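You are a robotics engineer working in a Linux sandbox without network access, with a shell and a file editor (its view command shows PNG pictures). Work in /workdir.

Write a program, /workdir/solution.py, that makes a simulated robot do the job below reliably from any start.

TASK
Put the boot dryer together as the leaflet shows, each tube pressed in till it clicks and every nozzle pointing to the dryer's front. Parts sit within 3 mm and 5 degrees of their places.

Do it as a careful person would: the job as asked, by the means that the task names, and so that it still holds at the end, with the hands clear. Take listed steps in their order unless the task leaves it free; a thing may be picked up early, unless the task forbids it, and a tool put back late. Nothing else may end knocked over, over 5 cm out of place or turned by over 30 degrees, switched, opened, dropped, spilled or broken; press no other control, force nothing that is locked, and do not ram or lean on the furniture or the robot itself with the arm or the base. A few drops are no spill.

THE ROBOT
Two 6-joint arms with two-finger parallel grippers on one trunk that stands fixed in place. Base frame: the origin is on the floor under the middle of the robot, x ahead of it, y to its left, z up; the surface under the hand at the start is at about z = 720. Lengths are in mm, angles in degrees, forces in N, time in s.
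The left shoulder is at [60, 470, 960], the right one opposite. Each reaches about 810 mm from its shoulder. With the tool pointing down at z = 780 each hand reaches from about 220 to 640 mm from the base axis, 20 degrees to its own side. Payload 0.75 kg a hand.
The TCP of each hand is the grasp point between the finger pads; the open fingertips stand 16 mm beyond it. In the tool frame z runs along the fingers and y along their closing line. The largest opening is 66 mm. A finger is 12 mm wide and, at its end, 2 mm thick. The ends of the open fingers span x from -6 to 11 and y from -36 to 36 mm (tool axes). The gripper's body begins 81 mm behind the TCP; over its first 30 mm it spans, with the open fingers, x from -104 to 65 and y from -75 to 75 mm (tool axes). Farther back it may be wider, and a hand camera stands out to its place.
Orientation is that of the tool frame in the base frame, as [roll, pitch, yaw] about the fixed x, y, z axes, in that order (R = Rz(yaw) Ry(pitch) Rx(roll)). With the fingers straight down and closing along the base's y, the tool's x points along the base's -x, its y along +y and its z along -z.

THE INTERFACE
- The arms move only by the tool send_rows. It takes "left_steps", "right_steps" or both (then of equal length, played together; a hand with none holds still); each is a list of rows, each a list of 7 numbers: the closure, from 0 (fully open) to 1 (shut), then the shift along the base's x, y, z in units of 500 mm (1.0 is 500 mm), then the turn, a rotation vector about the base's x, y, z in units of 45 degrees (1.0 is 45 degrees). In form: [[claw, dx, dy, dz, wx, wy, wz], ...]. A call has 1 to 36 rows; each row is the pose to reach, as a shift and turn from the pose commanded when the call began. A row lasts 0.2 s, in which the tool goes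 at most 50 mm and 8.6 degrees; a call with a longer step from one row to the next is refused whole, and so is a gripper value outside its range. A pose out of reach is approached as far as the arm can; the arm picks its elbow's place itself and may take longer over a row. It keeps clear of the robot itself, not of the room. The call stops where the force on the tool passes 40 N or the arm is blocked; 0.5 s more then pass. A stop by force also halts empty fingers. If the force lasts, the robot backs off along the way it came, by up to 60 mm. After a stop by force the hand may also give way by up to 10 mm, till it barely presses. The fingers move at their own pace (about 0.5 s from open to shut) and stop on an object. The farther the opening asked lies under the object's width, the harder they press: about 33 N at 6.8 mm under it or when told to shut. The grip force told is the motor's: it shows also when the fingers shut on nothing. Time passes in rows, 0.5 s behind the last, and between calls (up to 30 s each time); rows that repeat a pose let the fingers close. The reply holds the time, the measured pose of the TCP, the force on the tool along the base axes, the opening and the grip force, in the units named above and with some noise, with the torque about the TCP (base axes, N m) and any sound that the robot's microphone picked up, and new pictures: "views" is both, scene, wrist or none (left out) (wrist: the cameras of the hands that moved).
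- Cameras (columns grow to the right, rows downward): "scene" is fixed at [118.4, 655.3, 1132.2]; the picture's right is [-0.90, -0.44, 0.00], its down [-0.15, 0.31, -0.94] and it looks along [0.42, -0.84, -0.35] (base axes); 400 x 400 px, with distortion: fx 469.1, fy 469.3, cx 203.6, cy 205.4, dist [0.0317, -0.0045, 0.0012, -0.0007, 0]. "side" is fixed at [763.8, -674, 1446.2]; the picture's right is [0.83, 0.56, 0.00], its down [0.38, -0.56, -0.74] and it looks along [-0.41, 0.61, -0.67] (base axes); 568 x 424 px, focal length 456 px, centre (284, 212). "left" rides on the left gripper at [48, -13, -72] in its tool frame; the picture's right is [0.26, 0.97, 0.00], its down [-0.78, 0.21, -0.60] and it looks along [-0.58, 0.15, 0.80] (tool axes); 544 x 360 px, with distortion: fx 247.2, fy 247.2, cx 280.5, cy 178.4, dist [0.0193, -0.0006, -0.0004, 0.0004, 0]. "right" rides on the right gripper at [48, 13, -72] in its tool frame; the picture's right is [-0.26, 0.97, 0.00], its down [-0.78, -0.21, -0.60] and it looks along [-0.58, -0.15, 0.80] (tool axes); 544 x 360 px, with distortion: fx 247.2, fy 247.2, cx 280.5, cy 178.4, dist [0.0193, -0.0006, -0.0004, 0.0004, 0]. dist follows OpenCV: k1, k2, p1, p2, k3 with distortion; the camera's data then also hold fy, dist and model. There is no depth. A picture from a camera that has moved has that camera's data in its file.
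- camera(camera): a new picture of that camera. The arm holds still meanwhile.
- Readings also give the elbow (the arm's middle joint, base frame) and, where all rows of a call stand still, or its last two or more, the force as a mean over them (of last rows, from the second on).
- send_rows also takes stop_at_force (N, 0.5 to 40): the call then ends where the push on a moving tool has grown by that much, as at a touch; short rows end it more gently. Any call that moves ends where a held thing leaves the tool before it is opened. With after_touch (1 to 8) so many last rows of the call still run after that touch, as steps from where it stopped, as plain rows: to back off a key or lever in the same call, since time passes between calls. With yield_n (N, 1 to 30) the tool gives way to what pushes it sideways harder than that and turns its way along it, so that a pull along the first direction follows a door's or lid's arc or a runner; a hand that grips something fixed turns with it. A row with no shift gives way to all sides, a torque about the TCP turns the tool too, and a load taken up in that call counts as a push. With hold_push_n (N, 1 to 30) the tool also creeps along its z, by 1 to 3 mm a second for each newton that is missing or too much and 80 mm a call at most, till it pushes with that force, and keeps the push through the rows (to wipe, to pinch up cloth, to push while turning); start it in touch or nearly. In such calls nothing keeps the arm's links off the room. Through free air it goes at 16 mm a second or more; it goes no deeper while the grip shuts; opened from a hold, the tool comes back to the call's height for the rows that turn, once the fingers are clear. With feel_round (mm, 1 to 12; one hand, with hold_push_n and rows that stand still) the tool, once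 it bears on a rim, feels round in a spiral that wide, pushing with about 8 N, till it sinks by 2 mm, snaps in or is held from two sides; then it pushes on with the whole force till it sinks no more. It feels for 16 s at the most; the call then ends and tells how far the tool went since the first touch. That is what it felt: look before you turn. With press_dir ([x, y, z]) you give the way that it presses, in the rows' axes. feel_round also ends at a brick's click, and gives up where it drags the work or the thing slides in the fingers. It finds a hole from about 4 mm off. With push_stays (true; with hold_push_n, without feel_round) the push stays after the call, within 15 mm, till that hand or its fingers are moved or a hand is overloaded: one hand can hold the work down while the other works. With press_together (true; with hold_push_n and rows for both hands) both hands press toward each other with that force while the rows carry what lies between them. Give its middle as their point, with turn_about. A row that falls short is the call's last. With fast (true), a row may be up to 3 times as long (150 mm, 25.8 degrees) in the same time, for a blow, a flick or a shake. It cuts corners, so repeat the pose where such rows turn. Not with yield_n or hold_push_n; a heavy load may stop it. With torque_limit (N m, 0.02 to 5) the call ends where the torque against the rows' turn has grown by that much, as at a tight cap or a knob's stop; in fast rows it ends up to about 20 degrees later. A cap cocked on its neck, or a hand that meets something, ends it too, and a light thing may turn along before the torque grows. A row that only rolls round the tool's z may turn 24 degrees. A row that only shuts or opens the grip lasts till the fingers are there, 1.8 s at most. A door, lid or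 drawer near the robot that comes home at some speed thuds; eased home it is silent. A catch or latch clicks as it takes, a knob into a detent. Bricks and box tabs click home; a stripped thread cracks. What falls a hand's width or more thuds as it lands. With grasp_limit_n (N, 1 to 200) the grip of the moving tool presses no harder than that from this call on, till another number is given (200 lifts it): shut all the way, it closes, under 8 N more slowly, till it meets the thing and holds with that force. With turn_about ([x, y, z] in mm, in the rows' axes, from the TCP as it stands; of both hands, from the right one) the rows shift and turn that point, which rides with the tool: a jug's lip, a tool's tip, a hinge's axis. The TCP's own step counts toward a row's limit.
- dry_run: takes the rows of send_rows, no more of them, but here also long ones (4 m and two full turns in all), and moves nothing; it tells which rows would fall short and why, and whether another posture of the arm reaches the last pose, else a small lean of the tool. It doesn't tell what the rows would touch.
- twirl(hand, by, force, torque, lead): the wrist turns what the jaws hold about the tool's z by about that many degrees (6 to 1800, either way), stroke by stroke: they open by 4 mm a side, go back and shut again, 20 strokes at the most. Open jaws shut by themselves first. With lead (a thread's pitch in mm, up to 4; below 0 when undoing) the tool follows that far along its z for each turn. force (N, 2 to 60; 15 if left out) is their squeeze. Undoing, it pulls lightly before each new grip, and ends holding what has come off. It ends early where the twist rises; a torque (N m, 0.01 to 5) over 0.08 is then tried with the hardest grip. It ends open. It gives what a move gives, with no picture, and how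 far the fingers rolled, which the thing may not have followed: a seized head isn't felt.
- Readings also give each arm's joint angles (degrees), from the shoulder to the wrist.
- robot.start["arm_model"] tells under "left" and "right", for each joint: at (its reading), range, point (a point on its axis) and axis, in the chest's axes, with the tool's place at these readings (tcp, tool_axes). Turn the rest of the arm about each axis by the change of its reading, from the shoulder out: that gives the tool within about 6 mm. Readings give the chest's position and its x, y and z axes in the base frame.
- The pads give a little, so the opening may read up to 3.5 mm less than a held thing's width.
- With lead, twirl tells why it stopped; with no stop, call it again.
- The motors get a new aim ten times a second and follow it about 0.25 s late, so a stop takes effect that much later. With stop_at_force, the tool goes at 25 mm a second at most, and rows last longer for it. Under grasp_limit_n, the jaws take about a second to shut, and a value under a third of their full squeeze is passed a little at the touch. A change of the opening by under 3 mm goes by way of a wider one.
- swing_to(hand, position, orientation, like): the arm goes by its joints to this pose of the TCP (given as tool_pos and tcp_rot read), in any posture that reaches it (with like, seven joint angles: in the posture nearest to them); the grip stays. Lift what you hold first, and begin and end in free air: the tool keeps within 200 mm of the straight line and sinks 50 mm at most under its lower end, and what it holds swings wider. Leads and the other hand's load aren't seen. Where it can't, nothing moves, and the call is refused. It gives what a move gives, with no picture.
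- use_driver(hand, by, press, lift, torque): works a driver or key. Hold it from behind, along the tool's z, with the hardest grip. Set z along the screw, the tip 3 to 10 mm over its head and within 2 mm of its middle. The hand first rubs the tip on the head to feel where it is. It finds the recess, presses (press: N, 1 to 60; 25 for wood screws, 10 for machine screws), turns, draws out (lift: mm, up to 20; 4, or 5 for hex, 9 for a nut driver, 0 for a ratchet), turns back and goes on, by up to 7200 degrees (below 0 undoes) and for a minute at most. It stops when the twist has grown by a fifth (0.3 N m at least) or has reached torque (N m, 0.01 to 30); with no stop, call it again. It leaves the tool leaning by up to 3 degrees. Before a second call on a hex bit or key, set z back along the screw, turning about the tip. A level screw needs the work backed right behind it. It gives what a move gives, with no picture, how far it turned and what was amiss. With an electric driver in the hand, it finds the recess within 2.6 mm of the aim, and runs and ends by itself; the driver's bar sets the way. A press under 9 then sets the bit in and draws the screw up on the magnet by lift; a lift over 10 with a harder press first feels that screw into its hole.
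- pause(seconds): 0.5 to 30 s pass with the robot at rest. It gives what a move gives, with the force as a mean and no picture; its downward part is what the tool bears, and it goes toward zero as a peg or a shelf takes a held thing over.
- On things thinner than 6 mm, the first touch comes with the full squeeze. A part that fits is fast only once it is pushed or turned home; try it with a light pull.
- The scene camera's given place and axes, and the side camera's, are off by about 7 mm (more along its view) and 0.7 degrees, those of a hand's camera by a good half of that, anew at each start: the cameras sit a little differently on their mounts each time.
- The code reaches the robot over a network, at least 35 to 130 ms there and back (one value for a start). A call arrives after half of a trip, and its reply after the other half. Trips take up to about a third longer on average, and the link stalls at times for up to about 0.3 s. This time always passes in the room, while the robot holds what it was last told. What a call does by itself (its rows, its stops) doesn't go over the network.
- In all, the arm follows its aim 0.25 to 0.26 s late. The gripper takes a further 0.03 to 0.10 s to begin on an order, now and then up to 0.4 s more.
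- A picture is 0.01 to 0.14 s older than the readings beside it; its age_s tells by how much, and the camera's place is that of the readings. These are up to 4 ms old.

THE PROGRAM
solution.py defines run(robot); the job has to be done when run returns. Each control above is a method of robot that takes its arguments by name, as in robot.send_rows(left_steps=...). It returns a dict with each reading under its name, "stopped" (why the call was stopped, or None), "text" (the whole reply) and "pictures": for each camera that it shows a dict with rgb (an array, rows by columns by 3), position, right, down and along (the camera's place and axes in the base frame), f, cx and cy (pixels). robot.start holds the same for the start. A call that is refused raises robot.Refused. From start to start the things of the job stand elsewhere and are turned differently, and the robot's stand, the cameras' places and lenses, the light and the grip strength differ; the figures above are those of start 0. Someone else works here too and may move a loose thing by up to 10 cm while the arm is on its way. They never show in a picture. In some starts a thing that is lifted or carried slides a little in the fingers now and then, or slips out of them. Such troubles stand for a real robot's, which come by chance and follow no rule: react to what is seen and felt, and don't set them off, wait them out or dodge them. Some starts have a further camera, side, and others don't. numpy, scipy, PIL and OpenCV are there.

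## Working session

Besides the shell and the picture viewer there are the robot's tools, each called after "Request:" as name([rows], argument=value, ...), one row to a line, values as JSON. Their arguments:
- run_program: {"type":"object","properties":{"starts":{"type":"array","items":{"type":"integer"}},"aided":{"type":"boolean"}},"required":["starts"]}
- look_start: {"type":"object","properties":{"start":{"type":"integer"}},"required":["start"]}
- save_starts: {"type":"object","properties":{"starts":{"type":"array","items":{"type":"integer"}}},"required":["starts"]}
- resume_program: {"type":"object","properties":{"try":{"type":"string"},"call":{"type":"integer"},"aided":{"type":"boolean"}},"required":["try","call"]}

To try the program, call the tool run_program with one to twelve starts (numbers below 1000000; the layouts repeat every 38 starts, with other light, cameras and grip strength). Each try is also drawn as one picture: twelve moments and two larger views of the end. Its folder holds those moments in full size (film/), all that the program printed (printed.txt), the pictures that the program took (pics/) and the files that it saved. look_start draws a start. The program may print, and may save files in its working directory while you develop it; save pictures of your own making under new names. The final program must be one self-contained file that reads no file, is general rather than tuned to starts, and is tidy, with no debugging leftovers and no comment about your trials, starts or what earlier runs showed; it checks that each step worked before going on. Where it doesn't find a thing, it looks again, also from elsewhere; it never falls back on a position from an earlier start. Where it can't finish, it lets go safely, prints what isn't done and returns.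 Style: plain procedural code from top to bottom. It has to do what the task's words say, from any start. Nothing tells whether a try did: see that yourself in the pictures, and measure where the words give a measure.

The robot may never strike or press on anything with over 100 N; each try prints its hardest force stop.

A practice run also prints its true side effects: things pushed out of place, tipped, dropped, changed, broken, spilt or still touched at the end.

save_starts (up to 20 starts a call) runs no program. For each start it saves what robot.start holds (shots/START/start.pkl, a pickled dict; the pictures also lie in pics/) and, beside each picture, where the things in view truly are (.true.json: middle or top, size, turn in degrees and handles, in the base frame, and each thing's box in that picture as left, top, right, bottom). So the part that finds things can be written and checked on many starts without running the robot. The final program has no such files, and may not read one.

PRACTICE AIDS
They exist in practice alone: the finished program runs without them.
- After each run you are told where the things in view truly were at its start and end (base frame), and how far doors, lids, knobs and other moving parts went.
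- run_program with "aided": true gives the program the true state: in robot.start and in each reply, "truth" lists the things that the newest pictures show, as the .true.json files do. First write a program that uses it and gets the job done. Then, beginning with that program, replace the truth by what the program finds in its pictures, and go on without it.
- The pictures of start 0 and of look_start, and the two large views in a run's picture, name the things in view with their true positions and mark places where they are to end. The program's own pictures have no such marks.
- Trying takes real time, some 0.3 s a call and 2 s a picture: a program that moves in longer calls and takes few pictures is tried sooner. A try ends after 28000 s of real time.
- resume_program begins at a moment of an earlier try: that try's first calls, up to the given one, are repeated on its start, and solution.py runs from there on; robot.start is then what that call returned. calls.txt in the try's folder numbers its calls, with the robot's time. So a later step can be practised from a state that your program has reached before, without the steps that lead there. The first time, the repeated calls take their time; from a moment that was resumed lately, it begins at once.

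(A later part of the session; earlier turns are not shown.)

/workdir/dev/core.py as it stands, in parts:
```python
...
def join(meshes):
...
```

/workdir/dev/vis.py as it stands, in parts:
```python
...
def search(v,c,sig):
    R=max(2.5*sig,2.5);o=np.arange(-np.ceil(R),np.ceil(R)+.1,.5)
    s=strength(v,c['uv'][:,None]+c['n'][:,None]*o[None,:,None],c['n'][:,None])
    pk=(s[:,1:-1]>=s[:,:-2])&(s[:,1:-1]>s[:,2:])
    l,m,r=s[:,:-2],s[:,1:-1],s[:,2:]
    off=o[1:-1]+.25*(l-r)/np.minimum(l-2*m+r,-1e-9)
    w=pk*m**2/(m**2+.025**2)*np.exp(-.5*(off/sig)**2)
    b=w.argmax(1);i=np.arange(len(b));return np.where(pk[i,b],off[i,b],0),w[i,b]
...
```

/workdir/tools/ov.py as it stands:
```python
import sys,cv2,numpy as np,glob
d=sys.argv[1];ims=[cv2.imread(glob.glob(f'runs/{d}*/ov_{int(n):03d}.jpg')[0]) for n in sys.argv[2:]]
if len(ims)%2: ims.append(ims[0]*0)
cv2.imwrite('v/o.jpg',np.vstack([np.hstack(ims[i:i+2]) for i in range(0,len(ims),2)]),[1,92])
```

```bash
cd /workdir; cat > tools/seg.sh <<'E'
# seg.sh RUN FROM TO
awk -v a=$2 -v b=$3 '{ if (match($0,/#[0-9]+/)) n=substr($0,RSTART+1,RLENGTH-1)+0; if (n>=a && n<=b) print }' runs/$1*/dbg.txt | sed -E "s/ *!! \['stops so far: [0-9]+, the hardest at [0-9]+ N'\]//; s/^ +//" | cut -c1-${4:-200}
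E
sh tools/seg.sh 013_start0 92 150
```

```text
#92 mv l 195.6 7 [454.1 10.8 863.3] F [7.1 -11.0 -7.3] w 65.6 q [ 60  39  92 -96  34 124]  
#93 look l  [0.0 0.0 0.2 0.1 -0.1 0.0] ba:0.70/195(-0,-1,-0 y-0.0) lo:0.82/174(1,-1,-1) lo:0.72/47 sh:0.83/25
< fill seat[42.0 74.2 58.0] long = long@[42.1 74.0 57.9]  
> fill seat[42.1 74.0 197.8] orange cpu 102
> grasp plan(2.7 right orange@[-60.4 -319.3 2.7] h34 t60 rel60) cpu 107
#94 mv l 211.7 35 [307.2 472.6 1131.4] F [6.0 -0.8 4.7] w 65.6 q [  5 -31 107  -7  87  10]  
#95 mv l 213.1 4 [278.8 470.8 1124.0] F [5.8 -1.2 3.7] w 65.6 q [  0 -35 110   0  90  -1]  
#96 mv r 218.9 26 [469.3 -456.6 1004.6] F [-8.5 1.9 -1.6] w 65.9 q [ -15   23   80   38  101 -146]  
#97 look r  [-0.2 0.4 -0.2 -0.0 -0.1 0.1] bo:0.76/133 ba:0.80/203(-0,-1,-0 y-0.0) sh:0.71/39 te:0.88/66(0,-1,0 y1.3) lo:0.84/49 or:0.80/53
#98 mv r 221.6 8 [444.3 -449.6 813.8] F [0.2 -0.3 3.6] w 65.9 q [ -16   51   81   39  101 -146]  
#99 look r  [-1.2 0.8 0.7 -0.0 0.1 0.0] bo:0.78/267 ba:0.75/18 or:0.71/184(0,-1,0 y1.5) te:0.82/81(1,-1,0 y1.4) or:0.82/38 te:0.75/68(-0,0,-0 y-2.4)
#100 mv r 223.9 4 [432.6 -428.1 795.8] F [3.3 -1.3 3.6] w 65.9 q [ -13   51   85   39   97 -148]  
#101 look r  [-0.3 0.2 0.4 0.0 0.0 -0.0] bo:0.71/280 or:0.74/230(-0,-1,0 y1.4) te:0.77/68(1,-1,0 y1.6) or:0.76/58 te:0.55/30
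#102 mv r 225.8 4 [417.8 -402.2 776.7] F [10.8 -3.3 -6.7] w 65.9 q [ -10   51   90   40   91 -150]  
#103 look r  [-0.2 -0.5 0.2 0.2 0.1 0.0] bo:0.73/234 or:0.63/248(-0,-2,-0 y1.2 t1/0) te:0.69/37 or:0.74/34
#104 mv r 227.7 3 [417.6 -401.9 777.1] F [2.6 -0.5 -0.6] w 35.2 q [ -10   51   90   41   91 -150]  
#105 look r  [-0.2 -0.3 0.3 0.0 -0.0 0.0] bo:0.77/241 or*:0.77/168(-0,-1,-0 y-3.2 t5/7) or:0.75/40
#106 mv r 230.9 9 [418.8 -401.9 816.6] F [10.1 -1.5 -7.6] w 35.2 q [ -10   45   92   41   94 -148]  
#107 look r  [0.0 0.3 0.4 0.0 -0.1 0.0] bo:0.82/191 ba:0.53/20 or*:0.79/215(0,-2,-1 y-3.1 t6/7) te:0.73/44 or:0.68/49
> set_down plan(2.7 right orange@[-59.0 -320.3 2.2] h34 t60 rel60) cpu 114
< choose_seat right plan(2.7 right orange@[-59.0 -320.3 2.2] h34 t60 rel60) = [seat[42.1 74.0 197.8] 0]  
< choose_seat right plan(2.7 right orange@[-59.0 -320.3 2.2] h34 t60 rel60) = [seat[42.1 74.0 197.8] 0]  
#108 mv r 241.0 24 [475.9 -37.0 1217.2] F [1.6 0.6 -4.8] w 35.0 q [ 40  10  77  57  24 -60]  
#109 look r  [0.0 0.0 0.0 0.0 0.0 0.0] or*:0.29/211(-3,-5,1 y-5.5 t18/15)
#110 mv r 243.8 9 [509.8 -11.2 1011.4] F [2.1 1.0 3.8] w 35.0 q [ 39  28  82  68  23 -71]  
#111 look r  [-0.1 0.0 -0.2 -0.0 0.0 0.0] lo:0.95/33 or*:0.76/200(-2,-3,-1 y-2.4 t1/3)
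#112 mv r 245.6 3 [512.0 -5.7 994.2] F [-7.9 -7.5 0.2] w 35.0 q [ 40  29  81  68  21 -72]  
#113 look r  [-0.1 0.0 -0.2 0.0 0.0 -0.0] lo:0.84/122(0,-1,-1) or*:0.78/200(-1,-3,0 y-2.0 t1/3)
#114 mv r 247.2 3 [515.3 -5.3 999.8] F [3.3 3.3 1.8] w 35.0 q [ 40  29  82  74  20 -78]  
#115 mv r 248.2 2 [512.6 -4.1 992.4] F [0.7 0.0 1.6] w 35.0 q [ 40  30  83  78  20 -82]  
#116 look r  [-0.2 0.1 -0.2 0.0 -0.0 0.0] lo:0.77/133(0,-1,-1) or*:0.77/206(-1,-3,0 y-2.1 t0/2)
< hover right seat[42.1 74.0 197.8] 0 = True [-0.6 1.4 28.6] 
#117 mv r 249.6 2 [513.3 -6.1 988.1] F [-1.5 0.3 2.5] w 35.0 q [ 40  30  83  77  20 -81]  
#118 mv r 250.7 2 [514.0 -5.0 986.0] F [0.7 0.4 1.6] w 35.0 q [ 40  30  83  80  20 -84]  
#119 mv r 251.6 2 [512.3 -4.8 983.8] F [2.0 0.3 3.7] w 35.0 q [ 40  30  83  81  20 -86]  
#120 mv r 252.6 2 [513.2 -4.6 981.2] F [0.5 0.7 3.6] w 35.0 q [ 40  31  83  83  20 -87]  
#121 mv r 253.6 2 [513.5 -4.7 981.1] F [0.3 0.2 4.8] w 35.0 q [ 40  31  84  84  20 -88]  
#122 mv r 254.6 2 [513.5 -4.7 981.1] F [0.7 0.2 6.1] w 35.0 q [ 40  31  84  84  20 -89]  
#123 mv r 255.6 2 [513.6 -4.7 981.2] F [-1.1 -2.2 9.5] w 35.0 q [ 40  31  84  86  20 -91]  
#124 mv r 256.6 2 [513.7 -4.6 981.3] F [-3.6 -3.9 10.6] w 35.0 q [ 40  31  84  87  20 -92]  
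#125 mv r 257.4 1 [512.7 -5.8 975.2] F [0.9 1.3 -0.4] w 35.0 q [ 40  31  84  83  20 -88]  
< lower right seat[42.4 73.9 198.1] 0 = None [-1.0 -1.1 10.2] 
#126 look r  [0.0 -0.1 -0.3 0.0 -0.0 -0.0] lo:0.69/96(0,-1,-1) or*:0.74/184(-1,-3,-0 y-1.4 t1/3)
#127 mv r 276.2 3 [511.6 -5.6 967.9] F [11.2 14.1 5.3] w 35.0 q [ 40  32  85  94  20 -99] {'hold_push_n': 10, 'feel_round': 4, 'press_dir': [0, 0, -1]} !! ['the right tool went since the first touch: 
#128 look r  [0.9 -0.7 -0.1 -0.0 -0.0 -0.0] lo:0.64/39 or*:0.70/187(-0,-3,-1 y-1.2)
< insert right seat[42.4 73.9 198.1] 0 = True [-2.3 -2.3 0.2] 
> let_go right cpu 121
#129 mv r 278.2 3 [518.1 -19.2 956.4] F [0.5 0.3 1.8] w 66.0 q [  38   32   87   94   20 -100]  
#130 mv r 280.2 7 [488.8 -68.4 988.6] F [9.8 8.8 -3.4] w 66.0 q [  36   20  100   97   23 -104]  
#131 look r  [0.3 -0.3 -0.0 -0.0 -0.0 -0.0] lo:0.76/34 or:0.82/139(0,-3,-1 y-2.4)
< sits_right orange@[40.5 72.3 198.4] seat[41.8 74.3 198.2] 2.50 = True  (array([-1.3, -2.1, 0.2]), np.float64(0.6), np.float64(0.1))
< fill seat[42.1 74.0 197.8] orange = orange@[40.5 72.3 198.4]  
> fill seat[42.2 -75.7 197.9] orange cpu 121
> grasp plan(4.0 right orange@[54.8 -215.8 2.4] h38 t20 rel0) cpu 123
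#132 mv r 286.6 13 [521.9 -305.1 1007.3] F [9.3 3.1 -1.0] w 66.0 q [ 17   5 102  11  38 -24]  
#133 look r UNSURE [0.0 0.0 0.0 0.0 0.0 0.0] lo:0.37/87(3,-2,-1)
#134 mv r 289.0 7 [502.8 -310.8 831.1] F [2.4 1.0 4.4] w 66.0 q [ 17  25 103  12  37 -24]  
#135 look r  [0.3 0.9 0.5 0.1 -0.1 -0.0] bo:0.79/148 or:0.80/286(-0,-1,0 y0.1) te:0.58/247(0,0,-0 y-3.2)
#136 mv r 290.9 4 [513.4 -303.1 799.0] F [-8.0 -4.1 2.5] w 66.0 q [ 18  31 100  12  35 -24]  
#137 mv r 291.8 2 [517.3 -302.2 801.6] F [-10.3 -3.7 0.9] w 66.0 q [ 18  31  99  12  35 -24]  
#138 look r  [0.2 0.8 0.4 0.0 -0.0 -0.0] bo:0.81/164 or:0.73/380(0,-1,0 y0.1) te:0.70/141(0,0,-0 y-2.7)
#139 mv r 293.7 4 [523.9 -298.4 769.8] F [-8.5 -3.5 3.2] w 66.0 q [ 18  36  98  12  32 -24]  
#140 look r  [0.1 0.5 0.4 0.1 0.1 0.1] bo:0.78/238 or:0.63/464(-0,-1,0 y-0.1)
#141 mv r 295.9 3 [525.6 -297.7 769.6] F [-8.9 -3.7 1.7] w 35.6 q [ 18  36  97  11  32 -23]  
#142 look r  [0.0 0.8 0.4 -0.1 0.1 -0.0] bo:0.83/215 or*:0.72/299(0,-0,-1 y1.1 t2/0)
#143 mv r 299.5 9 [526.6 -297.3 807.6] F [0.2 0.9 -7.3] w 35.6 q [ 18  32  96  10  37 -22]  
#144 look r  [-0.1 0.4 0.5 -0.1 -0.0 0.0] bo:0.89/160 or*:0.65/328(0,-1,-1 y-0.3 t1/0) te:0.67/84(0,0,-0 y-2.5)
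#144 look r  [-0.1 0.3 0.5 -0.0 -0.0 0.0] bo:0.89/160 or*:0.66/326(-0,-1,-1 y-0.6) te:0.68/85(0,0,-0 y-2.5)
> set_down plan(4.0 right orange@[54.9 -215.4 2.4] h38 t20 rel0) cpu 129
< choose_seat right plan(4.0 right orange@[54.9 -215.4 2.4] h38 t20 rel0) = [seat[42.2 -75.7 197.9] 0]  
< choose_seat right plan(4.0 right orange@[54.9 -215.4 2.4] h38 t20 rel0) = [seat[42.2 -75.7 197.9] 0]  
#145 mv r 307.1 13 [446.4 -214.5 1072.0] F [0.3 0.1 -7.8] w 35.6 q [ 39  12  73 -13  83  42]  
#146 look r  [0.7 -0.3 -0.2 0.2 0.2 -0.3] bo:0.71/151 ba:0.57/31 lo:0.88/18 lo:0.61/104(2,-1,-2) or*:0.63/325(1,-1,-1 y-0.1 t2/1) te:0.74/81(0,0,-0 y-2.4)
#147 mv r 309.2 5 [510.2 -164.7 1014.1] F [-12.2 -9.2 -3.6] w 35.6 q [ 38  30  57 -12  81  42]  
#148 look r  [0.3 0.1 -0.0 0.1 0.2 -0.2] bo:0.87/123 lo:0.73/98(2,-1,-2) or*:0.61/328(1,-1,-1 y0.6 t0/1) te:0.71/97(0,-0,-0 y-2.4)
#148 look r  [0.1 0.1 -0.1 0.1 0.2 -0.1] bo:0.88/123 lo:0.74/98(2,-1,-2) or*:0.62/327(1,-1,-1 y0.5 t0/1) te:0.72/97(0,-0,-0 y-2.3)
#149 mv r 312.5 2 [511.3 -160.0 1008.0] F [12.1 9.3 4.0] w 35.6 q [ 39  30  58 -11  79  43]  
#150 look r  [0.0 -0.1 -0.2 0.0 0.2 -0.1] bo:0.77/121 lo:0.68/101(1,-1,-2) or*:0.63/326(1,-2,-1 y-0.2 t1/1) te:0.73/98(0,-0,-0 y-2.3)
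#150 look r  [-0.0 -0.1 -0.2 0.0 0.2 -0.1] bo:0.77/122 lo:0.69/100(1,-1,-2) or*:0.62/326(1,-2,-1 y-0.4 t1/1) te:0.73/98(0,-0,-0 y-2.3)
```

```bash
cd /workdir; sh tools/seg.sh 013_start18 112 150
```

```text
#112 look r  [-0.6 -0.3 0.2 0.1 -0.0 0.0] lo:0.80/77(-0,-1,-1) or*:0.80/234(-0,-1,-0 y-0.5 t0/2)
#113 mv r 229.9 2 [563.2 -12.8 995.5] F [2.0 4.2 0.4] w 35.3 q [ 51  39  66 -70  35  79]  
#114 mv r 230.9 2 [564.2 -11.0 997.5] F [1.3 1.8 2.0] w 35.3 q [ 51  39  66 -71  34  80]  
#115 look r  [-0.4 0.1 0.2 0.0 -0.1 -0.0] lo:0.77/104(-0,-1,-1) or*:0.81/236(-1,-1,-0 y-0.6 t1/1)
< hover right seat[41.9 -75.6 198.0] 320 = True [-0.4 1.3 34.3] 
#116 mv r 232.3 2 [564.2 -12.2 994.5] F [-5.9 -6.9 1.4] w 35.3 q [ 51  39  66 -70  35  80]  
#117 mv r 233.3 2 [564.9 -13.1 989.4] F [-7.5 -9.4 0.9] w 35.3 q [ 51  40  66 -70  35  79]  
#118 mv r 234.4 2 [565.2 -11.4 988.2] F [0.7 1.1 4.2] w 35.3 q [ 51  40  66 -72  34  81]  
#119 mv r 235.4 2 [565.2 -12.3 985.6] F [0.5 1.3 3.3] w 35.3 q [ 51  40  67 -72  34  82]  
#120 mv r 236.4 2 [565.0 -12.6 982.9] F [0.4 -0.9 2.3] w 35.3 q [ 51  40  67 -72  34  82]  
#121 mv r 237.4 2 [565.2 -12.4 979.3] F [0.8 0.0 3.0] w 35.3 q [ 51  40  67 -73  34  83]  
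#122 mv r 238.5 2 [564.9 -12.5 976.8] F [0.6 1.9 3.7] w 35.3 q [ 51  40  68 -74  34  84]  
#123 mv r 239.5 2 [564.6 -12.3 974.2] F [1.3 1.7 3.0] w 35.3 q [ 51  41  68 -75  34  85]  
#124 mv r 240.5 2 [564.3 -12.1 972.0] F [1.0 2.8 3.1] w 35.3 q [ 51  41  68 -76  34  86]  
#125 mv r 241.5 2 [564.5 -12.1 968.4] F [1.0 1.4 2.8] w 35.3 q [ 51  41  68 -76  34  86]  
#126 mv r 242.6 2 [564.5 -12.2 966.2] F [1.2 2.3 3.6] w 35.3 q [ 51  41  69 -77  34  87]  
#127 mv r 243.6 2 [564.5 -12.3 964.7] F [0.7 0.9 5.1] w 35.3 q [ 51  41  69 -78  34  88]  
#128 mv r 244.6 2 [564.8 -12.1 964.5] F [-1.2 -0.4 6.0] w 35.3 q [ 51  41  69 -78  34  88]  
#129 mv r 245.6 2 [565.0 -11.6 964.5] F [-2.9 -2.7 8.2] w 35.3 q [ 51  41  69 -79  34  89]  
#130 mv r 246.6 2 [565.3 -11.6 964.4] F [-5.8 -4.6 9.3] w 35.3 q [ 51  41  69 -79  34  89]  
#131 mv r 247.5 1 [564.9 -11.8 964.6] F [-2.0 -2.4 5.0] w 35.3 q [ 51  41  69 -78  34  88]  
< lower right seat[42.1 -75.6 197.9] 320 = None [0.2 0.3 0.8] 
#132 look r  [0.1 -0.2 -0.2 -0.0 -0.0 -0.2] lo:0.82/73(0,-1,-1) or*:0.77/153(-2,-1,-1 y-1.2 t1/1)
< insert right seat[42.1 -75.6 197.9] 320 = True [-0.4 0.2 0.5] 
> let_go right cpu 83
#133 mv r 249.8 3 [564.7 -12.2 960.6] F [-0.7 -1.4 2.7] w 65.9 q [ 51  42  69 -78  34  88]  
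#134 mv r 251.8 7 [507.1 -26.2 989.6] F [9.3 11.6 -3.3] w 65.9 q [ 56  30  83 -82  36  94]  
#135 look r  [-0.1 -0.0 0.0 -0.0 -0.0 0.0] lo:0.79/50 or:0.81/211(1,-1,-1 y-0.3) lo:0.78/59
> grasp plan(0.4 left orange@[42.2 -75.3 197.9] h29 t70 rel30) cpu 87
#136 mv r 265.3 31 [279.0 -470.2 1138.8] F [4.9 0.3 4.4] w 65.9 q [  0 -35 107   0  91   1]  
#137 mv l 271.8 29 [467.5 42.0 1013.3] F [-6.6 9.1 -0.6] w 65.7 q [ 60  24  90 -83  45 104]  
#138 look l  [-0.1 0.0 0.1 -0.0 0.0 0.0] lo:0.85/28 or:0.86/234(0,-1,-1 y0.1) lo:0.79/86(-0,-0,-1)
#139 mv l 273.5 3 [491.5 0.2 983.0] F [-6.0 11.1 2.3] w 65.7 q [ 60  35  78 -84  45 106]  
#140 look l  [0.1 0.0 -0.1 0.0 0.0 0.0] lo:0.82/54 or:0.83/271(0,-1,-1 y-0.0) lo:0.80/47
#141 mv l 275.4 4 [521.7 -5.4 970.5] F [-7.7 11.5 1.1] w 65.7 q [ 58  41  71 -84  43 104]  
#142 look l  [-0.1 0.0 -0.2 0.1 0.0 0.0] lo:0.88/65(0,-1,-1) or:0.86/326(0,-1,-1 y-0.1)
#143 mv l 277.2 4 [551.6 -11.3 960.2] F [-10.8 11.8 1.9] w 65.7 q [ 55  46  64 -82  42 100]  
#144 look l  [0.4 0.1 -0.1 0.0 0.0 0.0] lo:0.87/81(0,-1,-1) or:0.86/216(-0,-1,-1 y-0.1)
#145 mv l 279.1 3 [551.8 -12.4 960.3] F [-3.0 2.4 3.4] w 35.5 q [ 55  46  63 -83  41 101]  
#146 look l  [-0.1 0.0 0.0 -0.0 0.0 -0.0] lo:0.83/43 or*:0.80/176(-2,-1,-2 y0.2 t1/0)
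#147 mv l 282.2 9 [553.7 -12.5 994.0] F [2.4 -2.2 -7.1] w 35.5 q [ 55  44  60 -76  42  92]  !! ['heard: pop']
#148 look l UNSURE [0.0 0.0 0.0 0.0 0.0 0.0] lo:0.06/142(-2,0,-33 t0/1) or*:0.65/243(-2,-0,-2 y-2.0)
#148 look l UNSURE [0.0 0.0 0.0 0.0 0.0 0.0] lo:0.06/142(-2,0,-33 t0/1) or*:0.65/241(-2,-0,-2 y-2.3)
> set_down plan(0.4 left orange@[42.4 -75.4 198.2] h29 t70 rel30) cpu 93
< choose_seat left plan(0.4 left orange@[42.4 -75.4 198.2] h29 t70 rel30) = [seat[41.9 74.7 198.1] 0]  
< choose_seat left plan(0.4 left orange@[42.4 -75.4 198.2] h29 t70 rel30) = [seat[41.9 74.7 198.1] 0]  
#149 mv l 288.3 12 [557.7 138.0 1023.2] F [-10.5 12.9 -1.4] w 35.2 q [ 52  43  57 -73  80 100]  
#150 mv l 289.3 2 [557.9 138.0 1014.8] F [0.2 -0.7 2.9] w 35.2 q [ 52  43  57 -72  79 102]  
```

```bash
cd /workdir; python tools/ov.py 013_start0 103 105 116 126 128 131
```

```text
(no output)
```

View /workdir/v/o.jpg

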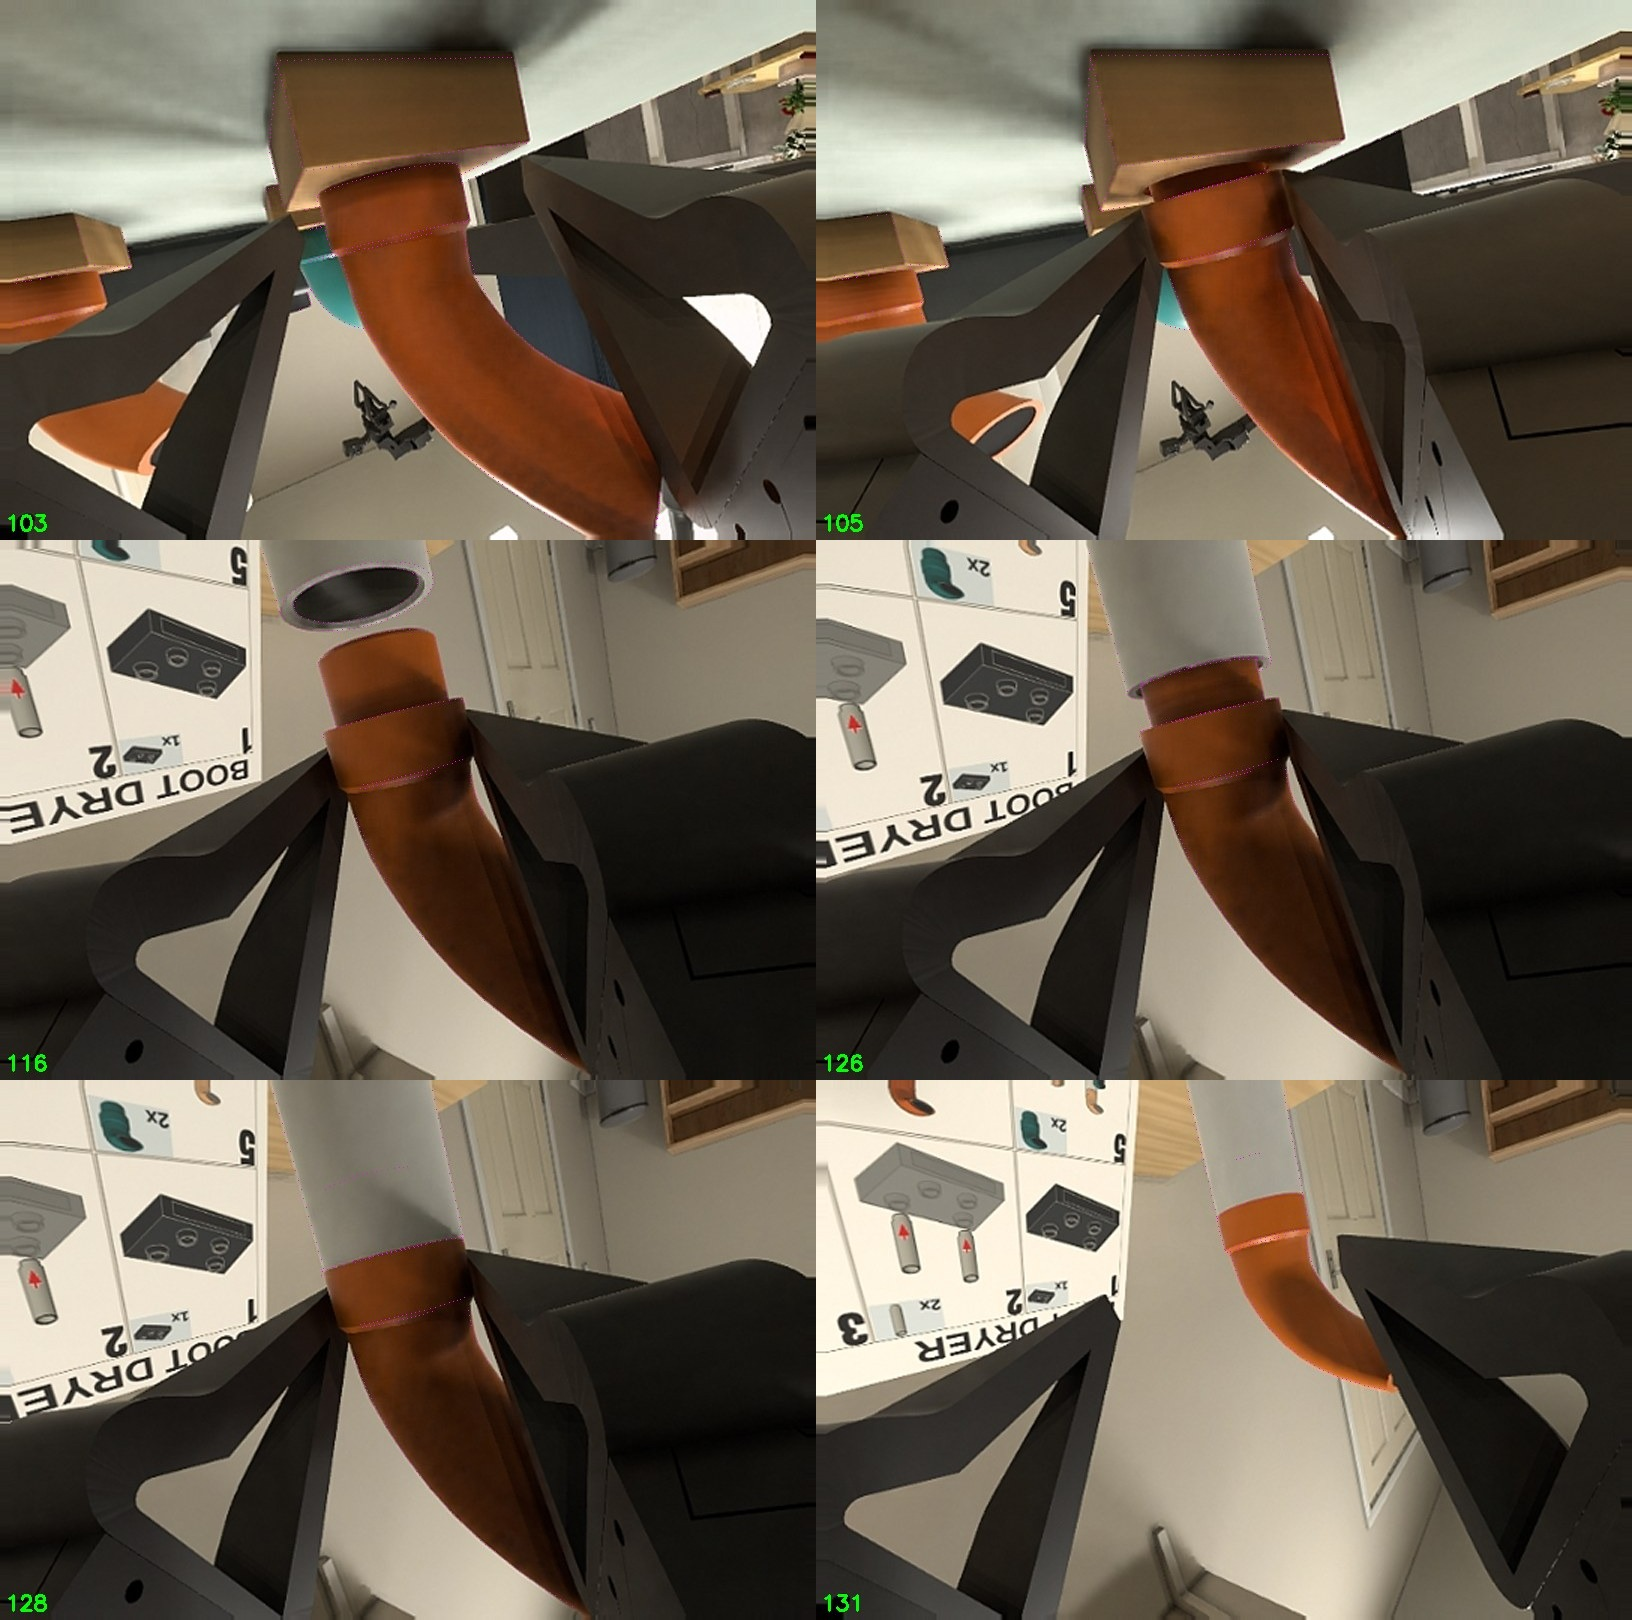

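```bash
cd /workdir; cat > tools/ins.py <<'E'
import sys,re,glob
for f in sorted(glob.glob(f'runs/{sys.argv[1]}*/dbg.txt')):
    print('==',f.split('/')[1]);L=open(f).read().split('\n');plan=''
    for i,l in enumerate(L):
        if l.startswith('> set_down'): plan=re.sub(r'@\[.*\]','',l[16:].split(')')[0])
        if l.startswith(' < hover') and '= True' in l:
            off=[float(x) for x in re.findall(r'\[([^\]]*)\]',l)[-1].split()]
            z0=[m for m in L[:i] if ' mv ' in m][-1];z0=float(re.search(r'\[([^\]]*)\]',z0).group(1).split()[2])
            lk=[m for m in L[:i] if ' look ' in m][-1];held=re.search(r'\w\w\*:\S+( [yt][^ )]*)*\)?',lk).group(0)
            seq=[];j=i+1
            while not L[j].startswith(' < insert') and j<len(L)-1:
                m=L[j]
                if ' mv ' in m:
                    z=float(re.search(r'\[([^\]]*)\]',m).group(1).split()[2]);h=off[2]+z-z0
                    if h<21: seq.append(('FEEL' if 'feel' in m else '')+f'{h:.0f}'+('!' if 'snap' in m else ''))
                j+=1
            n=re.search(r'#(\d+)',L[i+1]).group(1)
            print(f'#{n:4}',plan,held,'|',' '.join(seq),'|',L[j].split('=')[-1], '' if 'seat[4' in l or 'seat[-4' in l or 'seat[-3' in l else 'SPARE')
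E
python tools/ins.py 013 | cut -c1-210
```

```text
== 013_start0
#41   2.4 right long h56 t50 rel40 lo*:0.87/141(1,0,-2 t0/1) | 20 16 15 14 9 7 4 2 1! |  True [0.7 0.7 -0.4]  
#77   1.1 left long h42 t60 rel-90 lo*:0.73/154(1,-1,-1) | 20 16 15 12 8 6 3 1 1 0! 0 |  True [1.2 -0.3 0.1]  
#117  2.7 right orange h34 t60 rel60 or*:0.77/206(-1,-3,0 y-2.1 t0/2) | 20 17 17 17 17 18 11 FEEL4 |  True [-2.3 -2.3 0.2]  
#154  4.0 right orange h38 t20 rel0 or*:0.64/327(1,-1,-0 y-0.3 t0/1) | 20 18 15 12 9 6 3 1 1 1 1 1 |  True [-0.9 -0.5 1.1]  
#194  1.1 left short h42 t50 rel40 sh*:0.77/172(1,-1,-0) te:0.86/19 te:0.72/116(0,-0,-0 y-2.0) | 17 17 15 12 9 8 4 2 0! |  True [-0.1 0.2 0.3]  
#231  0.9 left short h42 t50 rel0 sh*:0.75/169(1,-1,-0) | 20 16 14 13 10 7 4 1 0! |  True [0.7 -0.5 0.3]  
#266  1.3 right teal h35 t40 rel0 te*:0.69/357(-1,-1,1 y-3.1 t0/2) | 21 18 15 11 8 6 4 2 2 2 2 2 |  True [0.1 0.4 1.7]  
#305  0.4 left teal h30 t60 rel0 te*:0.79/338(1,-1,-0 y0.5 t0/1) | 19 15 12 9 6 3 0 0 0 0 0 0 |  True [0.2 -1.0 0.2]  
#346  1.6 right teal h38 t40 rel0 te*:0.70/351(-1,-1,1 y-2.7 t0/2) | 19 16 13 11 8 4 3 3 2 2 2 2 |  True [-0.7 0.5 1.2]  
== 013_start1
#40   1.1 left long h42 t60 rel-90 lo*:0.76/163(-0,-1,-0) | 20 20 17 13 11 8 5 2 2 1 0! 0 |  True [0.2 -1.1 0.1]  
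#79   2.8 left long h56 t60 rel0 lo*:0.80/143(-0,-2,-1) | 21 16 13 11 7 7 3 1 1 -0! -0 |  True [1.2 -1.2 -0.6]  
#117  4.7 right orange h32 t60 rel50 or*:0.81/194(-1,-2,0 y-3.0 t1/4) | 17 13 6 6 4 3 2 1 1 2 |  True [-1.5 -1.4 1.7]  
#153  10.0 right orange h38 t20 rel0 or*:0.75/329(-0,-0,-1 y-0.9) | 18 16 13 10 7 4 1 0 0 0 -0 0 |  True [1.7 0.7 -0.1]  SPARE
#193  1.3 right orange h36 t60 rel0 or*:0.83/207(-2,-0,-0 y0.8 t0/2) | 20 16 13 10 7 4 2 1 1 1 1 1 |  True [-1.1 0.6 0.7]  
#235  0.8 left short h42 t50 rel-100 sh*:0.68/186(-0,-1,-0 t0/1) | 19 18 15 12 11 8 5 2 2 1! 0 |  True [0.3 0.1 0.1]  
#275  0.8 left short h42 t50 rel-60 sh*:0.71/191(-0,-0,-1) | 19 15 13 10 8 4 2 0! |  True [0.4 0.2 -0.0]  
#329  3.2 right teal h32 t60 rel20 te*:0.74/341(0,-1,-0 y-0.1 t0/1) | 20 15 12 6 4 3 1 1 1 1 1 |  True [0.9 0.4 1.1]  
#368  1.6 right teal h38 t40 rel0 te*:0.70/348(-2,-0,1 y-2.0 t0/2) | 21 16 15 13 10 7 3 2 2 2 1 1 1 |  True [-0.9 0.4 1.0]  
== 013_start14
#37   1.1 left long h42 t60 rel-100 lo*:0.76/163(1,-2,-1) | 21 18 15 14 11 8 6 3 0 -1! |  True [0.7 -1.4 -0.6]  
#74   1.6 left long h56 t50 rel40 lo*:0.81/129(1,-1,-2 t0/1) | 19 16 15 12 9 5 2 0 -0 -1! -1 |  True [0.7 -0.0 -0.8]  
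#129  3.8 right orange h32 t60 rel40 or*:0.83/210(-3,-1,-1 y-2.0 t1/3) | 13 11 11 10 9 8 6 3 2 3 |  True [-2.0 -1.6 2.6]  
#165  10.5 right orange h38 t20 rel0 or*:0.75/247(0,0,-1 y-1.9 t0/1) | 19 17 11 10 8 2 1 1 1 1 8 FEEL-0 |  True [0.3 -8.2 -0.4]  
#206  0.5 right orange h28 t80 rel20 or*:0.72/218(-4,0,-1 y-1.9 t0/5) | 20 19 16 13 11 9 8 6 5 4 2 2 1 1 |  True [0.1 -0.1 0.8]  
#247  0.4 left orange h29 t70 rel0 or*:0.83/260(-2,-1,-2 y-0.6 t0/1) | 18 15 14 14 14 14 12 FEEL1 |  True [9.5 -2.0 1.4]  
#282  0.4 left orange h29 t70 rel0 or*:0.81/259(-1,-0,-1 y-0.2 t0/1) | 19 16 12 10 7 4 1 0 0 -0 -1 -0 |  True [-1.2 -0.9 -0.2]  
#324  1.0 left short h42 t50 rel-100 sh*:0.71/196(2,0,-1) | 17 16 11 10 7 4 1 0 -1! -0 |  True [0.6 -0.4 0.1]  
#361  1.5 left short h42 t50 rel80 sh*:0.74/177(1,-0,-0) | 20 17 14 12 8 6 3 0 -1! |  True [0.5 -0.7 -0.1]  SPARE
#397  6.7 right teal h38 t40 rel0 te*:0.64/375(-1,-0,0 y-2.3 t0/2) | 18 15 12 11 8 2 2 1 2 2 2 |  True [-0.6 0.3 1.7]  SPARE
#438  0.4 left teal h31 t50 rel0 te*:0.67/350(1,-0,-0 y0.2 t0/1) | 21 16 14 11 8 4 2 1 1 1 0 1 |  True [-0.0 -1.2 1.2]  SPARE
#479  1.5 right teal h38 t40 rel0 te*:0.72/378(-1,-0,0 y-2.7 t0/2) | 18 16 12 10 8 3 2 2 1 1 1 1 |  True [-0.6 0.7 1.2]  
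== 013_start16
#39   1.5 right long h42 t60 rel20 lo*:0.85/161(-1,-1,0 t0/1) | 19 15 11 10 9 7 3 1 0! |  True [0.3 -0.4 0.3]  
#75   1.1 left long h42 t60 rel-90 lo*:0.67/165(-0,-0,0) | 20 20 16 15 13 10 4 2 2 1 1 0! 0 |  True [1.5 -0.4 0.2]  
#116  2.8 right orange h38 t40 rel0 or*:0.71/146(-3,-0,1 y1.2 t1/2) | 19 19 18 17 17 17 14 FEEL2 |  True [-0.4 1.0 1.4]  
#153  0.4 right orange h29 t70 rel0 or*:0.81/256(-4,-1,0 y0.2) | 18 15 15 15 15 15 12 FEEL-3 |  True [-0.6 0.2 0.4]  
#192  3.9 right orange h38 t20 rel0 or*:0.64/345(-2,0,0 y-0.7) | 21 17 17 16 12 10 6 3 0 0 0 0 0 0 |  True [-0.3 -0.1 0.4]  
#235  3.9 left short h82 t80 rel-110 sh*:0.81/95(1,-1,2) | 18 14 13 9 8 4 3 2! |  True [1.5 0.5 1.8]  
#271  0.9 left short h42 t50 rel0 sh*:0.74/197(-1,-1,1) | 17 17 12 11 7 5 2 1 0! |  True [0.4 -0.3 0.1]  
#309  1.4 right teal h38 t40 rel0 te*:0.69/384(-2,-0,0 y-2.2 t0/2) | 19 16 13 11 8 4 2 2 2 1 1 1 |  True [0.4 0.1 1.3]  
#349  2.2 right teal h35 t40 rel0 te*:0.67/416(-2,-1,0 y-4.4 t1/2) | 20 16 13 9 8 5 3 2 2 1 1 1 |  True [-0.7 0.3 0.6]  
#386  0.9 right teal h35 t40 rel0 te*:0.66/424(-2,-1,0 y-4.2 t0/2) | 18 16 12 11 7 5 3 2 2 2 1 1 1 |  True [-0.2 0.5 0.5]  
#426  0.9 right teal h29 t70 rel80 te*:0.78/252(-2,-2,-1 y-0.1 t0/1) | 20 17 15 14 10 5 2 0 0 -0 -0 -0 -0 |  True [0.3 -1.7 -0.2]  
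== 013_start17
#37   1.2 left long h42 t60 rel-110 lo*:0.67/156(-0,-1,-0 t0/1) | 18 17 15 11 8 6 2 1 -0! |  True [0.0 -1.2 0.0]  
#74   1.8 left long h99 t20 rel90 lo*:0.87/131(-1,0,0) | 19 14 11 10 7 5 2 1! |  True [-0.2 0.1 1.1]  
#109  6.1 right orange h32 t60 rel50 or*:0.81/209(-2,-1,0 y-3.1 t0/3) | 18 14 14 13 10 10 7 6 6 6 FEEL3 |  True [-2.5 -2.6 1.2]  
#149  5.9 right orange h38 t20 rel0 or*:0.40/337(2,1,-2 y0.1 t0/1) | 21 18 16 10 9 6 3 0 -0 -0 -0 -1 -0 |  True [0.3 0.5 -0.5]  
#191  0.4 right orange h29 t70 rel20 or*:0.85/218(-2,0,-1 y-1.9 t0/2) | 21 19 16 14 11 6 5 2 1 2 1 1 1 |  True [-1.8 -0.3 0.1]  
#233  0.9 left short h42 t50 rel-110 sh*:0.71/182(-0,0,-0) | 19 17 15 11 8 6 4 2 1! |  True [0.3 -0.2 0.2]  
#269  2.3 left short h43 t20 rel-140 sh*:0.76/172(1,-0,-0 t0/1) | 8 5 2 -0 -1 -1 -1 -1 -1 |  True [0.5 -0.9 -0.9]  SPARE
#301  2.1 left short h43 t20 rel-140 sh*:0.77/178(0,0,-0) | 8 5 2 -1 -1 -2 -2 -5 -5 -9 -10 -18 -21 -23 -23 -23 -23 |  True [0.6 -2.7 -23.3]  SPARE
#341  2.0 left short h43 t20 rel-140 sh*:0.79/178(1,-1,-1) | 8 4 2 -1 -1 -1 -1 -2 -2 |  True [0.5 -1.7 -0.9]  SPARE
#373  2.1 left short h43 t20 rel-140 sh*:0.77/178(1,0,-1 t1/1) | 10 7 3 -0 -1 -1 -1 -4 -4 -4 |  True [0.6 -3.5 -2.8]  SPARE
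#406  2.2 left short h43 t20 rel-140 sh*:0.86/178(-1,0,-1) te:0.82/45 | 18 15 12 9 6 2 1 0! |  True [0.1 -0.2 0.1]  
== 013_start18
#37   1.5 left long h42 t60 rel-80 lo*:0.78/151(1,-2,-1) | 19 19 16 15 11 9 6 4 1 0 -1! -1 |  True [0.8 -1.9 -0.4]  
#76   1.6 left long h56 t50 rel30 lo*:0.83/158(0,-1,-1 t0/1) | 20 20 16 16 12 9 8 5 2 0 -1! |  True [1.0 0.0 -0.5]  
#116  6.6 right orange h30 t60 rel50 or*:0.81/236(-1,-1,-0 y-0.6 t1/1) | 20 16 14 11 9 5 3 2 1 1 1 1 |  True [-0.4 0.2 0.5]  
#157  0.4 left orange h29 t70 rel30 or*:0.83/238(-3,-2,-1 y-1.6 t0/1) | 21 18 16 12 8 6 2 1 0 0 -0 -0 -0 |  True [-0.8 -1.3 -0.2]  
#199  10.5 right orange h38 t20 rel0 or*:0.29/289(2,12,36 y3.2 t0/63) | 17 16 15 11 10 7 5 4 1 -2 -3 -3 -3 |  True [1.6 5.7 -2.8]  SPARE
== 013_start23
#36   4.1 right long h125 t70 rel80 lo*:0.75/98(0,-0,1 t0/1) | 20 17 16 13 9 6 3 2 2 1! 1 |  True [1.2 0.1 1.1]  
#74   1.2 left long h42 t60 rel-80 lo*:0.84/154(0,-1,0) | 19 16 14 11 10 6 3 2 2 2 1! 1 |  True [1.6 -1.9 -0.0]  
#114  2.3 right orange h32 t60 rel10 or*:0.75/220(-2,-1,0 y0.4 t0/1) | 20 20 14 14 12 10 7 4 1 1 1 1 1 1 |  True [-1.5 0.5 0.3]  
#154  8.2 right orange h38 t10 rel180 or*:0.68/164(-0,0,1 y0.2 t0/1) | 19 16 13 10 7 3 1 1 1 1 1 1 |  True [1.6 -0.2 1.1]  SPARE
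#194  1.1 right orange h36 t60 rel0 or*:0.82/220(-3,0,-0 y-0.1 t0/2) | 20 16 13 11 8 5 3 2 2 1 1 1 |  True [-0.3 0.3 1.2]  
#240  3.4 left short h83 t70 rel10 sh*:0.86/94(-0,-1,-0 t1/2) | 20 19 20 16 13 9 8 5 2 2 1! 1 |  True [0.3 -0.4 -0.2]  
#277  0.8 left short h42 t50 rel40 sh*:0.79/176(-1,-0,0) | 17 16 14 10 7 5 2 2 0! |  True [0.3 -0.0 0.1]  
#314  1.1 right teal h35 t40 rel0 te*:0.56/374(-2,-1,0 y-7.6 t0/4) | 21 20 16 14 11 8 5 2 2 2 2 2 2 |  True [-0.3 1.7 1.4]  
#353  0.4 left teal h29 t70 rel-20 te*:0.80/406(-2,-0,-1 y0.6 t0/1) | 20 16 15 15 15 15 15 FEEL0 |  True [0.3 -0.4 0.8]  
#392  1.4 right teal h38 t40 rel0 te*:0.66/407(-2,-0,0 y-1.3 t1/2) | 19 15 12 9 7 4 2 2 1 1 1 1 |  True [-0.1 0.2 0.9]  
== 013_start29
#37   3.2 left long h56 t60 rel-80 lo*:0.81/133(-0,-0,0 t0/1) | 20 19 17 16 9 8 7 5 2 2 1! 1 |  True [0.6 -0.9 0.7]  
#76   1.2 left long h42 t60 rel20 lo*:0.78/164(-1,-1,0) | 20 18 15 13 9 5 2 2 1! 1 |  True [0.4 -0.6 0.2]  
#113  3.7 right orange h32 t60 rel50 or*:0.80/225(-2,-1,-0 y-2.9 t0/2) | FEEL0 |  True [0.3 -0.0 0.3]  
#145  9.8 right orange h38 t20 rel0 or*:0.59/116(2,-1,-1 y5.4) | 19 17 13 10 7 4 1 1 1 0 0 0 |  True [0.8 0.6 0.1]  SPARE
#189  1.1 right orange h36 t60 rel0 or*:0.81/231(-2,1,-0 y1.0 t1/2) | 20 17 14 13 11 10 7 4 2 2 2 2 1 2 |  True [-1.5 0.6 0.7]  
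#231  0.8 left short h42 t50 rel-90 sh*:0.64/197(-1,0,0) | 20 18 13 13 8 6 3 2 1 1! 1 |  True [0.2 -0.4 0.3]  
#270  0.8 left short h42 t50 rel-60 sh*:0.77/199(-1,-0,0) | 16 14 12 10 7 4 2 1! |  True [0.5 -0.0 0.3]  
#306  2.5 right teal h32 t60 rel10 te*:0.78/460(-1,-1,-0 y-0.2 t0/2) | 18 17 14 12 9 6 3 2 2 2 1 1 1 |  True [1.1 -0.3 0.6]  
#348  1.5 right teal h38 t40 rel0 te*:0.67/452(-1,-1,1 y-5.1 t0/2) | 20 20 16 13 12 8 7 3 2 2 2 2 2 |  True [0.4 0.0 1.1]  
#386  0.4 right teal h29 t70 rel10 te*:0.80/479(-1,-0,-0 y0.1 t0/1) | 17 15 14 11 7 4 2 2 1 1 1 1 |  True [1.2 0.2 0.5]  
== 013_start36
#37   1.8 right long h99 t20 rel20 lo*:0.84/102(-0,1,-1) | 19 17 15 12 9 5 3 0 -1! |  True [0.9 0.3 -1.2]  
#75   1.0 left long h42 t60 rel-110 lo*:0.80/166(-0,-0,0 t0/1) | 19 14 12 9 6 4 2 1! |  True [0.2 0.0 0.5]  
#111  6.2 right orange h38 t30 rel0 or*:0.51/226(1,-1,-1 y-5.1 t0/3) | 19 19 16 13 11 7 4 1 1 1 1 1 1 |  True [-0.4 0.4 -0.2]  
#152  0.4 left orange h30 t60 rel-100 or*:0.66/223(-1,-1,0 y1.2 t0/1) | 18 15 13 10 7 4 3 3 2 2 2 2 |  True [-0.2 -0.2 1.5]  
#201  4.1 right orange h30 t0 rel-170 or*:0.77/130(-1,-1,2 y-0.9 t0/1) | 20 17 16 12 10 8 4 3 2 2 2 3 |  True [1.5 -0.1 3.0]  
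#242  1.0 left short h42 t50 rel-140 sh*:0.77/189(-0,-0,0) | 20 16 16 12 10 6 6 2 2 0! 0 |  True [0.5 0.2 0.2]  
#281  0.9 left short h42 t50 rel0 sh*:0.78/189(-1,0,1 t0/1) | 21 18 16 12 11 8 4 2 1! |  True [0.1 0.2 0.4]  
#317  1.9 right teal h35 t40 rel0 te*:0.65/391(-2,0,0 y-4.2 t0/2) | 20 18 16 12 9 7 4 2 2 1 1 1 1 |  True [-0.2 0.6 0.7]  
#357  0.4 left teal h29 t70 rel-30 te*:0.81/389(-1,-0,0 y0.0 t0/1) | 20 16 14 11 8 5 2 2 1 1 1 1 |  True [0.8 -0.3 0.5]  
#401  7.6 right teal h35 t20 rel180 te*:0.78/211(-0,-0,0 y0.1) | 18 15 12 10 7 4 1 0 0 0 0 1 |  True [1.9 0.8 0.7]  SPARE
#475  1.5 right teal h35 t40 rel0 te*:0.68/419(-2,-0,-0 y-4.1 t0/2) | 20 17 13 10 7 5 2 2 2 1 1 1 |  True [0.1 -0.0 0.7]  
#512  1.5 right teal h35 t40 rel0 te*:0.56/401(-0,-0,-0 y-5.6 t1/3) | 20 19 16 13 11 8 5 2 2 2 2 1 1 |  True [0.7 1.6 0.8]  
#550  1.6 right teal h35 t40 rel0 te*:0.60/441(-2,-0,-0 y-6.2 t0/3) | 19 16 13 11 8 6 2 2 2 2 1 1 |  True [0.6 0.5 1.2]  
#588  1.6 right teal h35 t40 rel0 te*:0.61/438(-0,-1,0 y-5.8 t0/3) | 18 16 16 16 15 15 12 FEEL1 |  True [-0.5 0.5 1.2]  
== 013_start4
#37   1.3 left long h42 t60 rel-90 lo*:0.74/163(0,-0,1) | 17 13 12 9 6 6 4 2 1 1 1 -0 -1 -3! -3 |  True [1.1 -5.7 -3.4]  
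#78   1.6 left long h56 t50 rel20 lo*:0.83/137(-0,1,-1) | 19 14 11 9 4 1 1 0! 0 |  True [1.0 0.1 -0.3]  
#150  4.0 right orange h34 t70 rel30 or*:0.83/236(-2,-0,0 y-1.3 t1/1) | 21 16 16 15 15 13 5 1 1 1 0 0 1 |  True [-1.0 -0.8 0.7]  
#191  10.2 right orange h38 t20 rel0 or*:0.63/331(0,-0,0 y1.9) | 19 16 12 9 6 3 1 -0 -0 -0 -2 -4 -4 -4 |  True [1.1 3.0 -4.4]  SPARE
#233  1.3 right orange h36 t60 rel0 or*:0.79/225(-2,0,-0 y1.1 t0/2) | 20 16 16 16 16 15 13 FEEL-0 |  True [-0.0 -1.8 0.3]  
#267  0.4 right orange h29 t70 rel0 or*:0.81/255(-1,0,-1 y0.1 t0/1) | 20 14 13 11 7 5 2 0 0 -0 -0 0 |  True [-1.1 0.1 -0.0]  
#309  0.8 left short h42 t50 rel-100 sh*:0.86/174(-1,0,0 t0/1) | 20 16 13 9 7 4 2 2 1! 1 |  True [1.2 -0.3 0.2]  
#348  0.8 left short h42 t50 rel-60 sh*:0.77/186(-1,1,0) | 19 18 16 13 10 8 5 2 0! |  True [0.2 -0.1 0.1]  
#384  1.9 right teal h34 t60 rel0 te*:0.79/464(-2,1,0 y0.2 t0/2) | 17 14 10 9 8 5 4 1 0 0 0 0 |  True [0.2 0.1 0.1]  
#424  1.5 right teal h38 t40 rel0 te*:0.69/406(-2,1,0 y-1.6 t0/2) | 20 14 12 11 8 6 2 1 1 1 0 1 |  True [-0.1 -0.1 0.6]  
== 013_start7
#129  3.3 left long h96 t80 rel-90 lo*:0.85/123(-1,-2,-0) | 20 19 12 11 9 6 3 3 2! 2 |  True [-1.0 -0.9 1.2]  
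#225  1.3 left long h42 t60 rel20 lo*:0.80/168(0,-2,-1) | 21 18 15 13 10 6 3 1 0! |  True [0.7 -0.8 -0.1]  
#320  9.3 right orange h38 t20 rel0 or*:0.73/322(1,-1,-1 y-1.0) | 19 19 18 14 12 9 5 4 1 0 0 -0 -0 0 |  True [0.3 -0.3 0.5]  
#408  0.4 right orange h29 t70 rel20 or*:0.80/193(-2,-1,0 y-0.7 t0/1) | 18 18 17 17 17 17 17 FEEL2 |  True [-1.0 -0.3 -0.1]  
#445  6.1 right orange h34 t60 rel-170 or*:0.74/189(-0,-2,0 y0.1) | 19 17 16 16 16 16 13 FEEL1 |  True [1.4 -8.5 0.2]  
#498  0.6 right orange h30 t60 rel100 or*:0.62/229(1,-3,-1 y2.5 t1/3) |  |  False [-1.1 -9.3 35.7]  SPARE
#517  0.6 right orange h30 t60 rel100 or*:0.57/233(1,-4,-2 y2.3 t0/5) | 19 17 13 10 8 6 4 -1 -6 -8 -10 -14 -15 -18 -21 -25 -28 -30 |  True [1.1 -2.2 -30.0]  SPARE
== 013_start9
#37   1.4 left long h42 t60 rel-110 lo*:0.80/153(0,-1,-0 t0/1) | 16 13 10 8 6 4 2 1 0! 0 |  True [0.7 -1.4 -0.3]  
#77   1.6 left long h56 t50 rel20 lo*:0.81/153(1,0,-1) | 20 16 15 14 8 7 5 1 1 -1! -1 |  True [1.7 0.2 -0.8]  
#115  5.8 right orange h32 t60 rel30 or*:0.83/224(-2,-2,-0 y-1.8 t0/2) | 18 17 17 16 16 14 FEEL1 |  True [-0.9 1.2 0.4]  
#150  0.4 left orange h29 t70 rel0 or*:0.85/242(-2,-1,-1 y0.1 t0/1) | 20 16 16 16 16 16 15 FEEL1 |  True [-2.2 -0.3 0.1]  
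#187  4.6 right orange h38 t20 rel0 or*:0.65/302(1,-1,-2 y-4.7 t0/2) | 20 17 11 10 8 4 0 0 -0 -0 -0 0 |  True [-0.1 -0.3 -0.8]  
#238  0.4 right orange h31 t50 rel100 or*:0.54/215(1,-3,-2 y1.7 t0/3) | 19 17 17 17 17 17 FEEL16 |  False [1.3 3.1 16.4]  SPARE
#261  0.4 right orange h31 t50 rel100 or*:0.52/216(-0,-3,-2 y3.5 t0/5) | 20 16 16 16 16 15 16 FEEL14 |  False [4.6 -7.1 14.7]  SPARE
#284  0.4 right orange h31 t50 rel100 or*:0.52/214(-0,-3,-2 y4.9 t0/4) | 20 20 20 19 19 19 FEEL16 |  False [3.9 -8.6 15.1]  SPARE
#307  0.4 right orange h31 t50 rel100 or*:0.52/219(0,-3,-3 y5.3 t0/8) | 20 16 15 15 15 15 15 FEEL13 |  False [2.6 -8.3 13.1]  SPARE
#332  0.4 right orange h31 t50 rel100 or*:0.53/250(-3,-0,-3 y4.3 t0/12) | 18 17 14 13 13 12 12 12 12 FEEL-5 |  True [-11.7 6.0 -4.5]  SPARE
```

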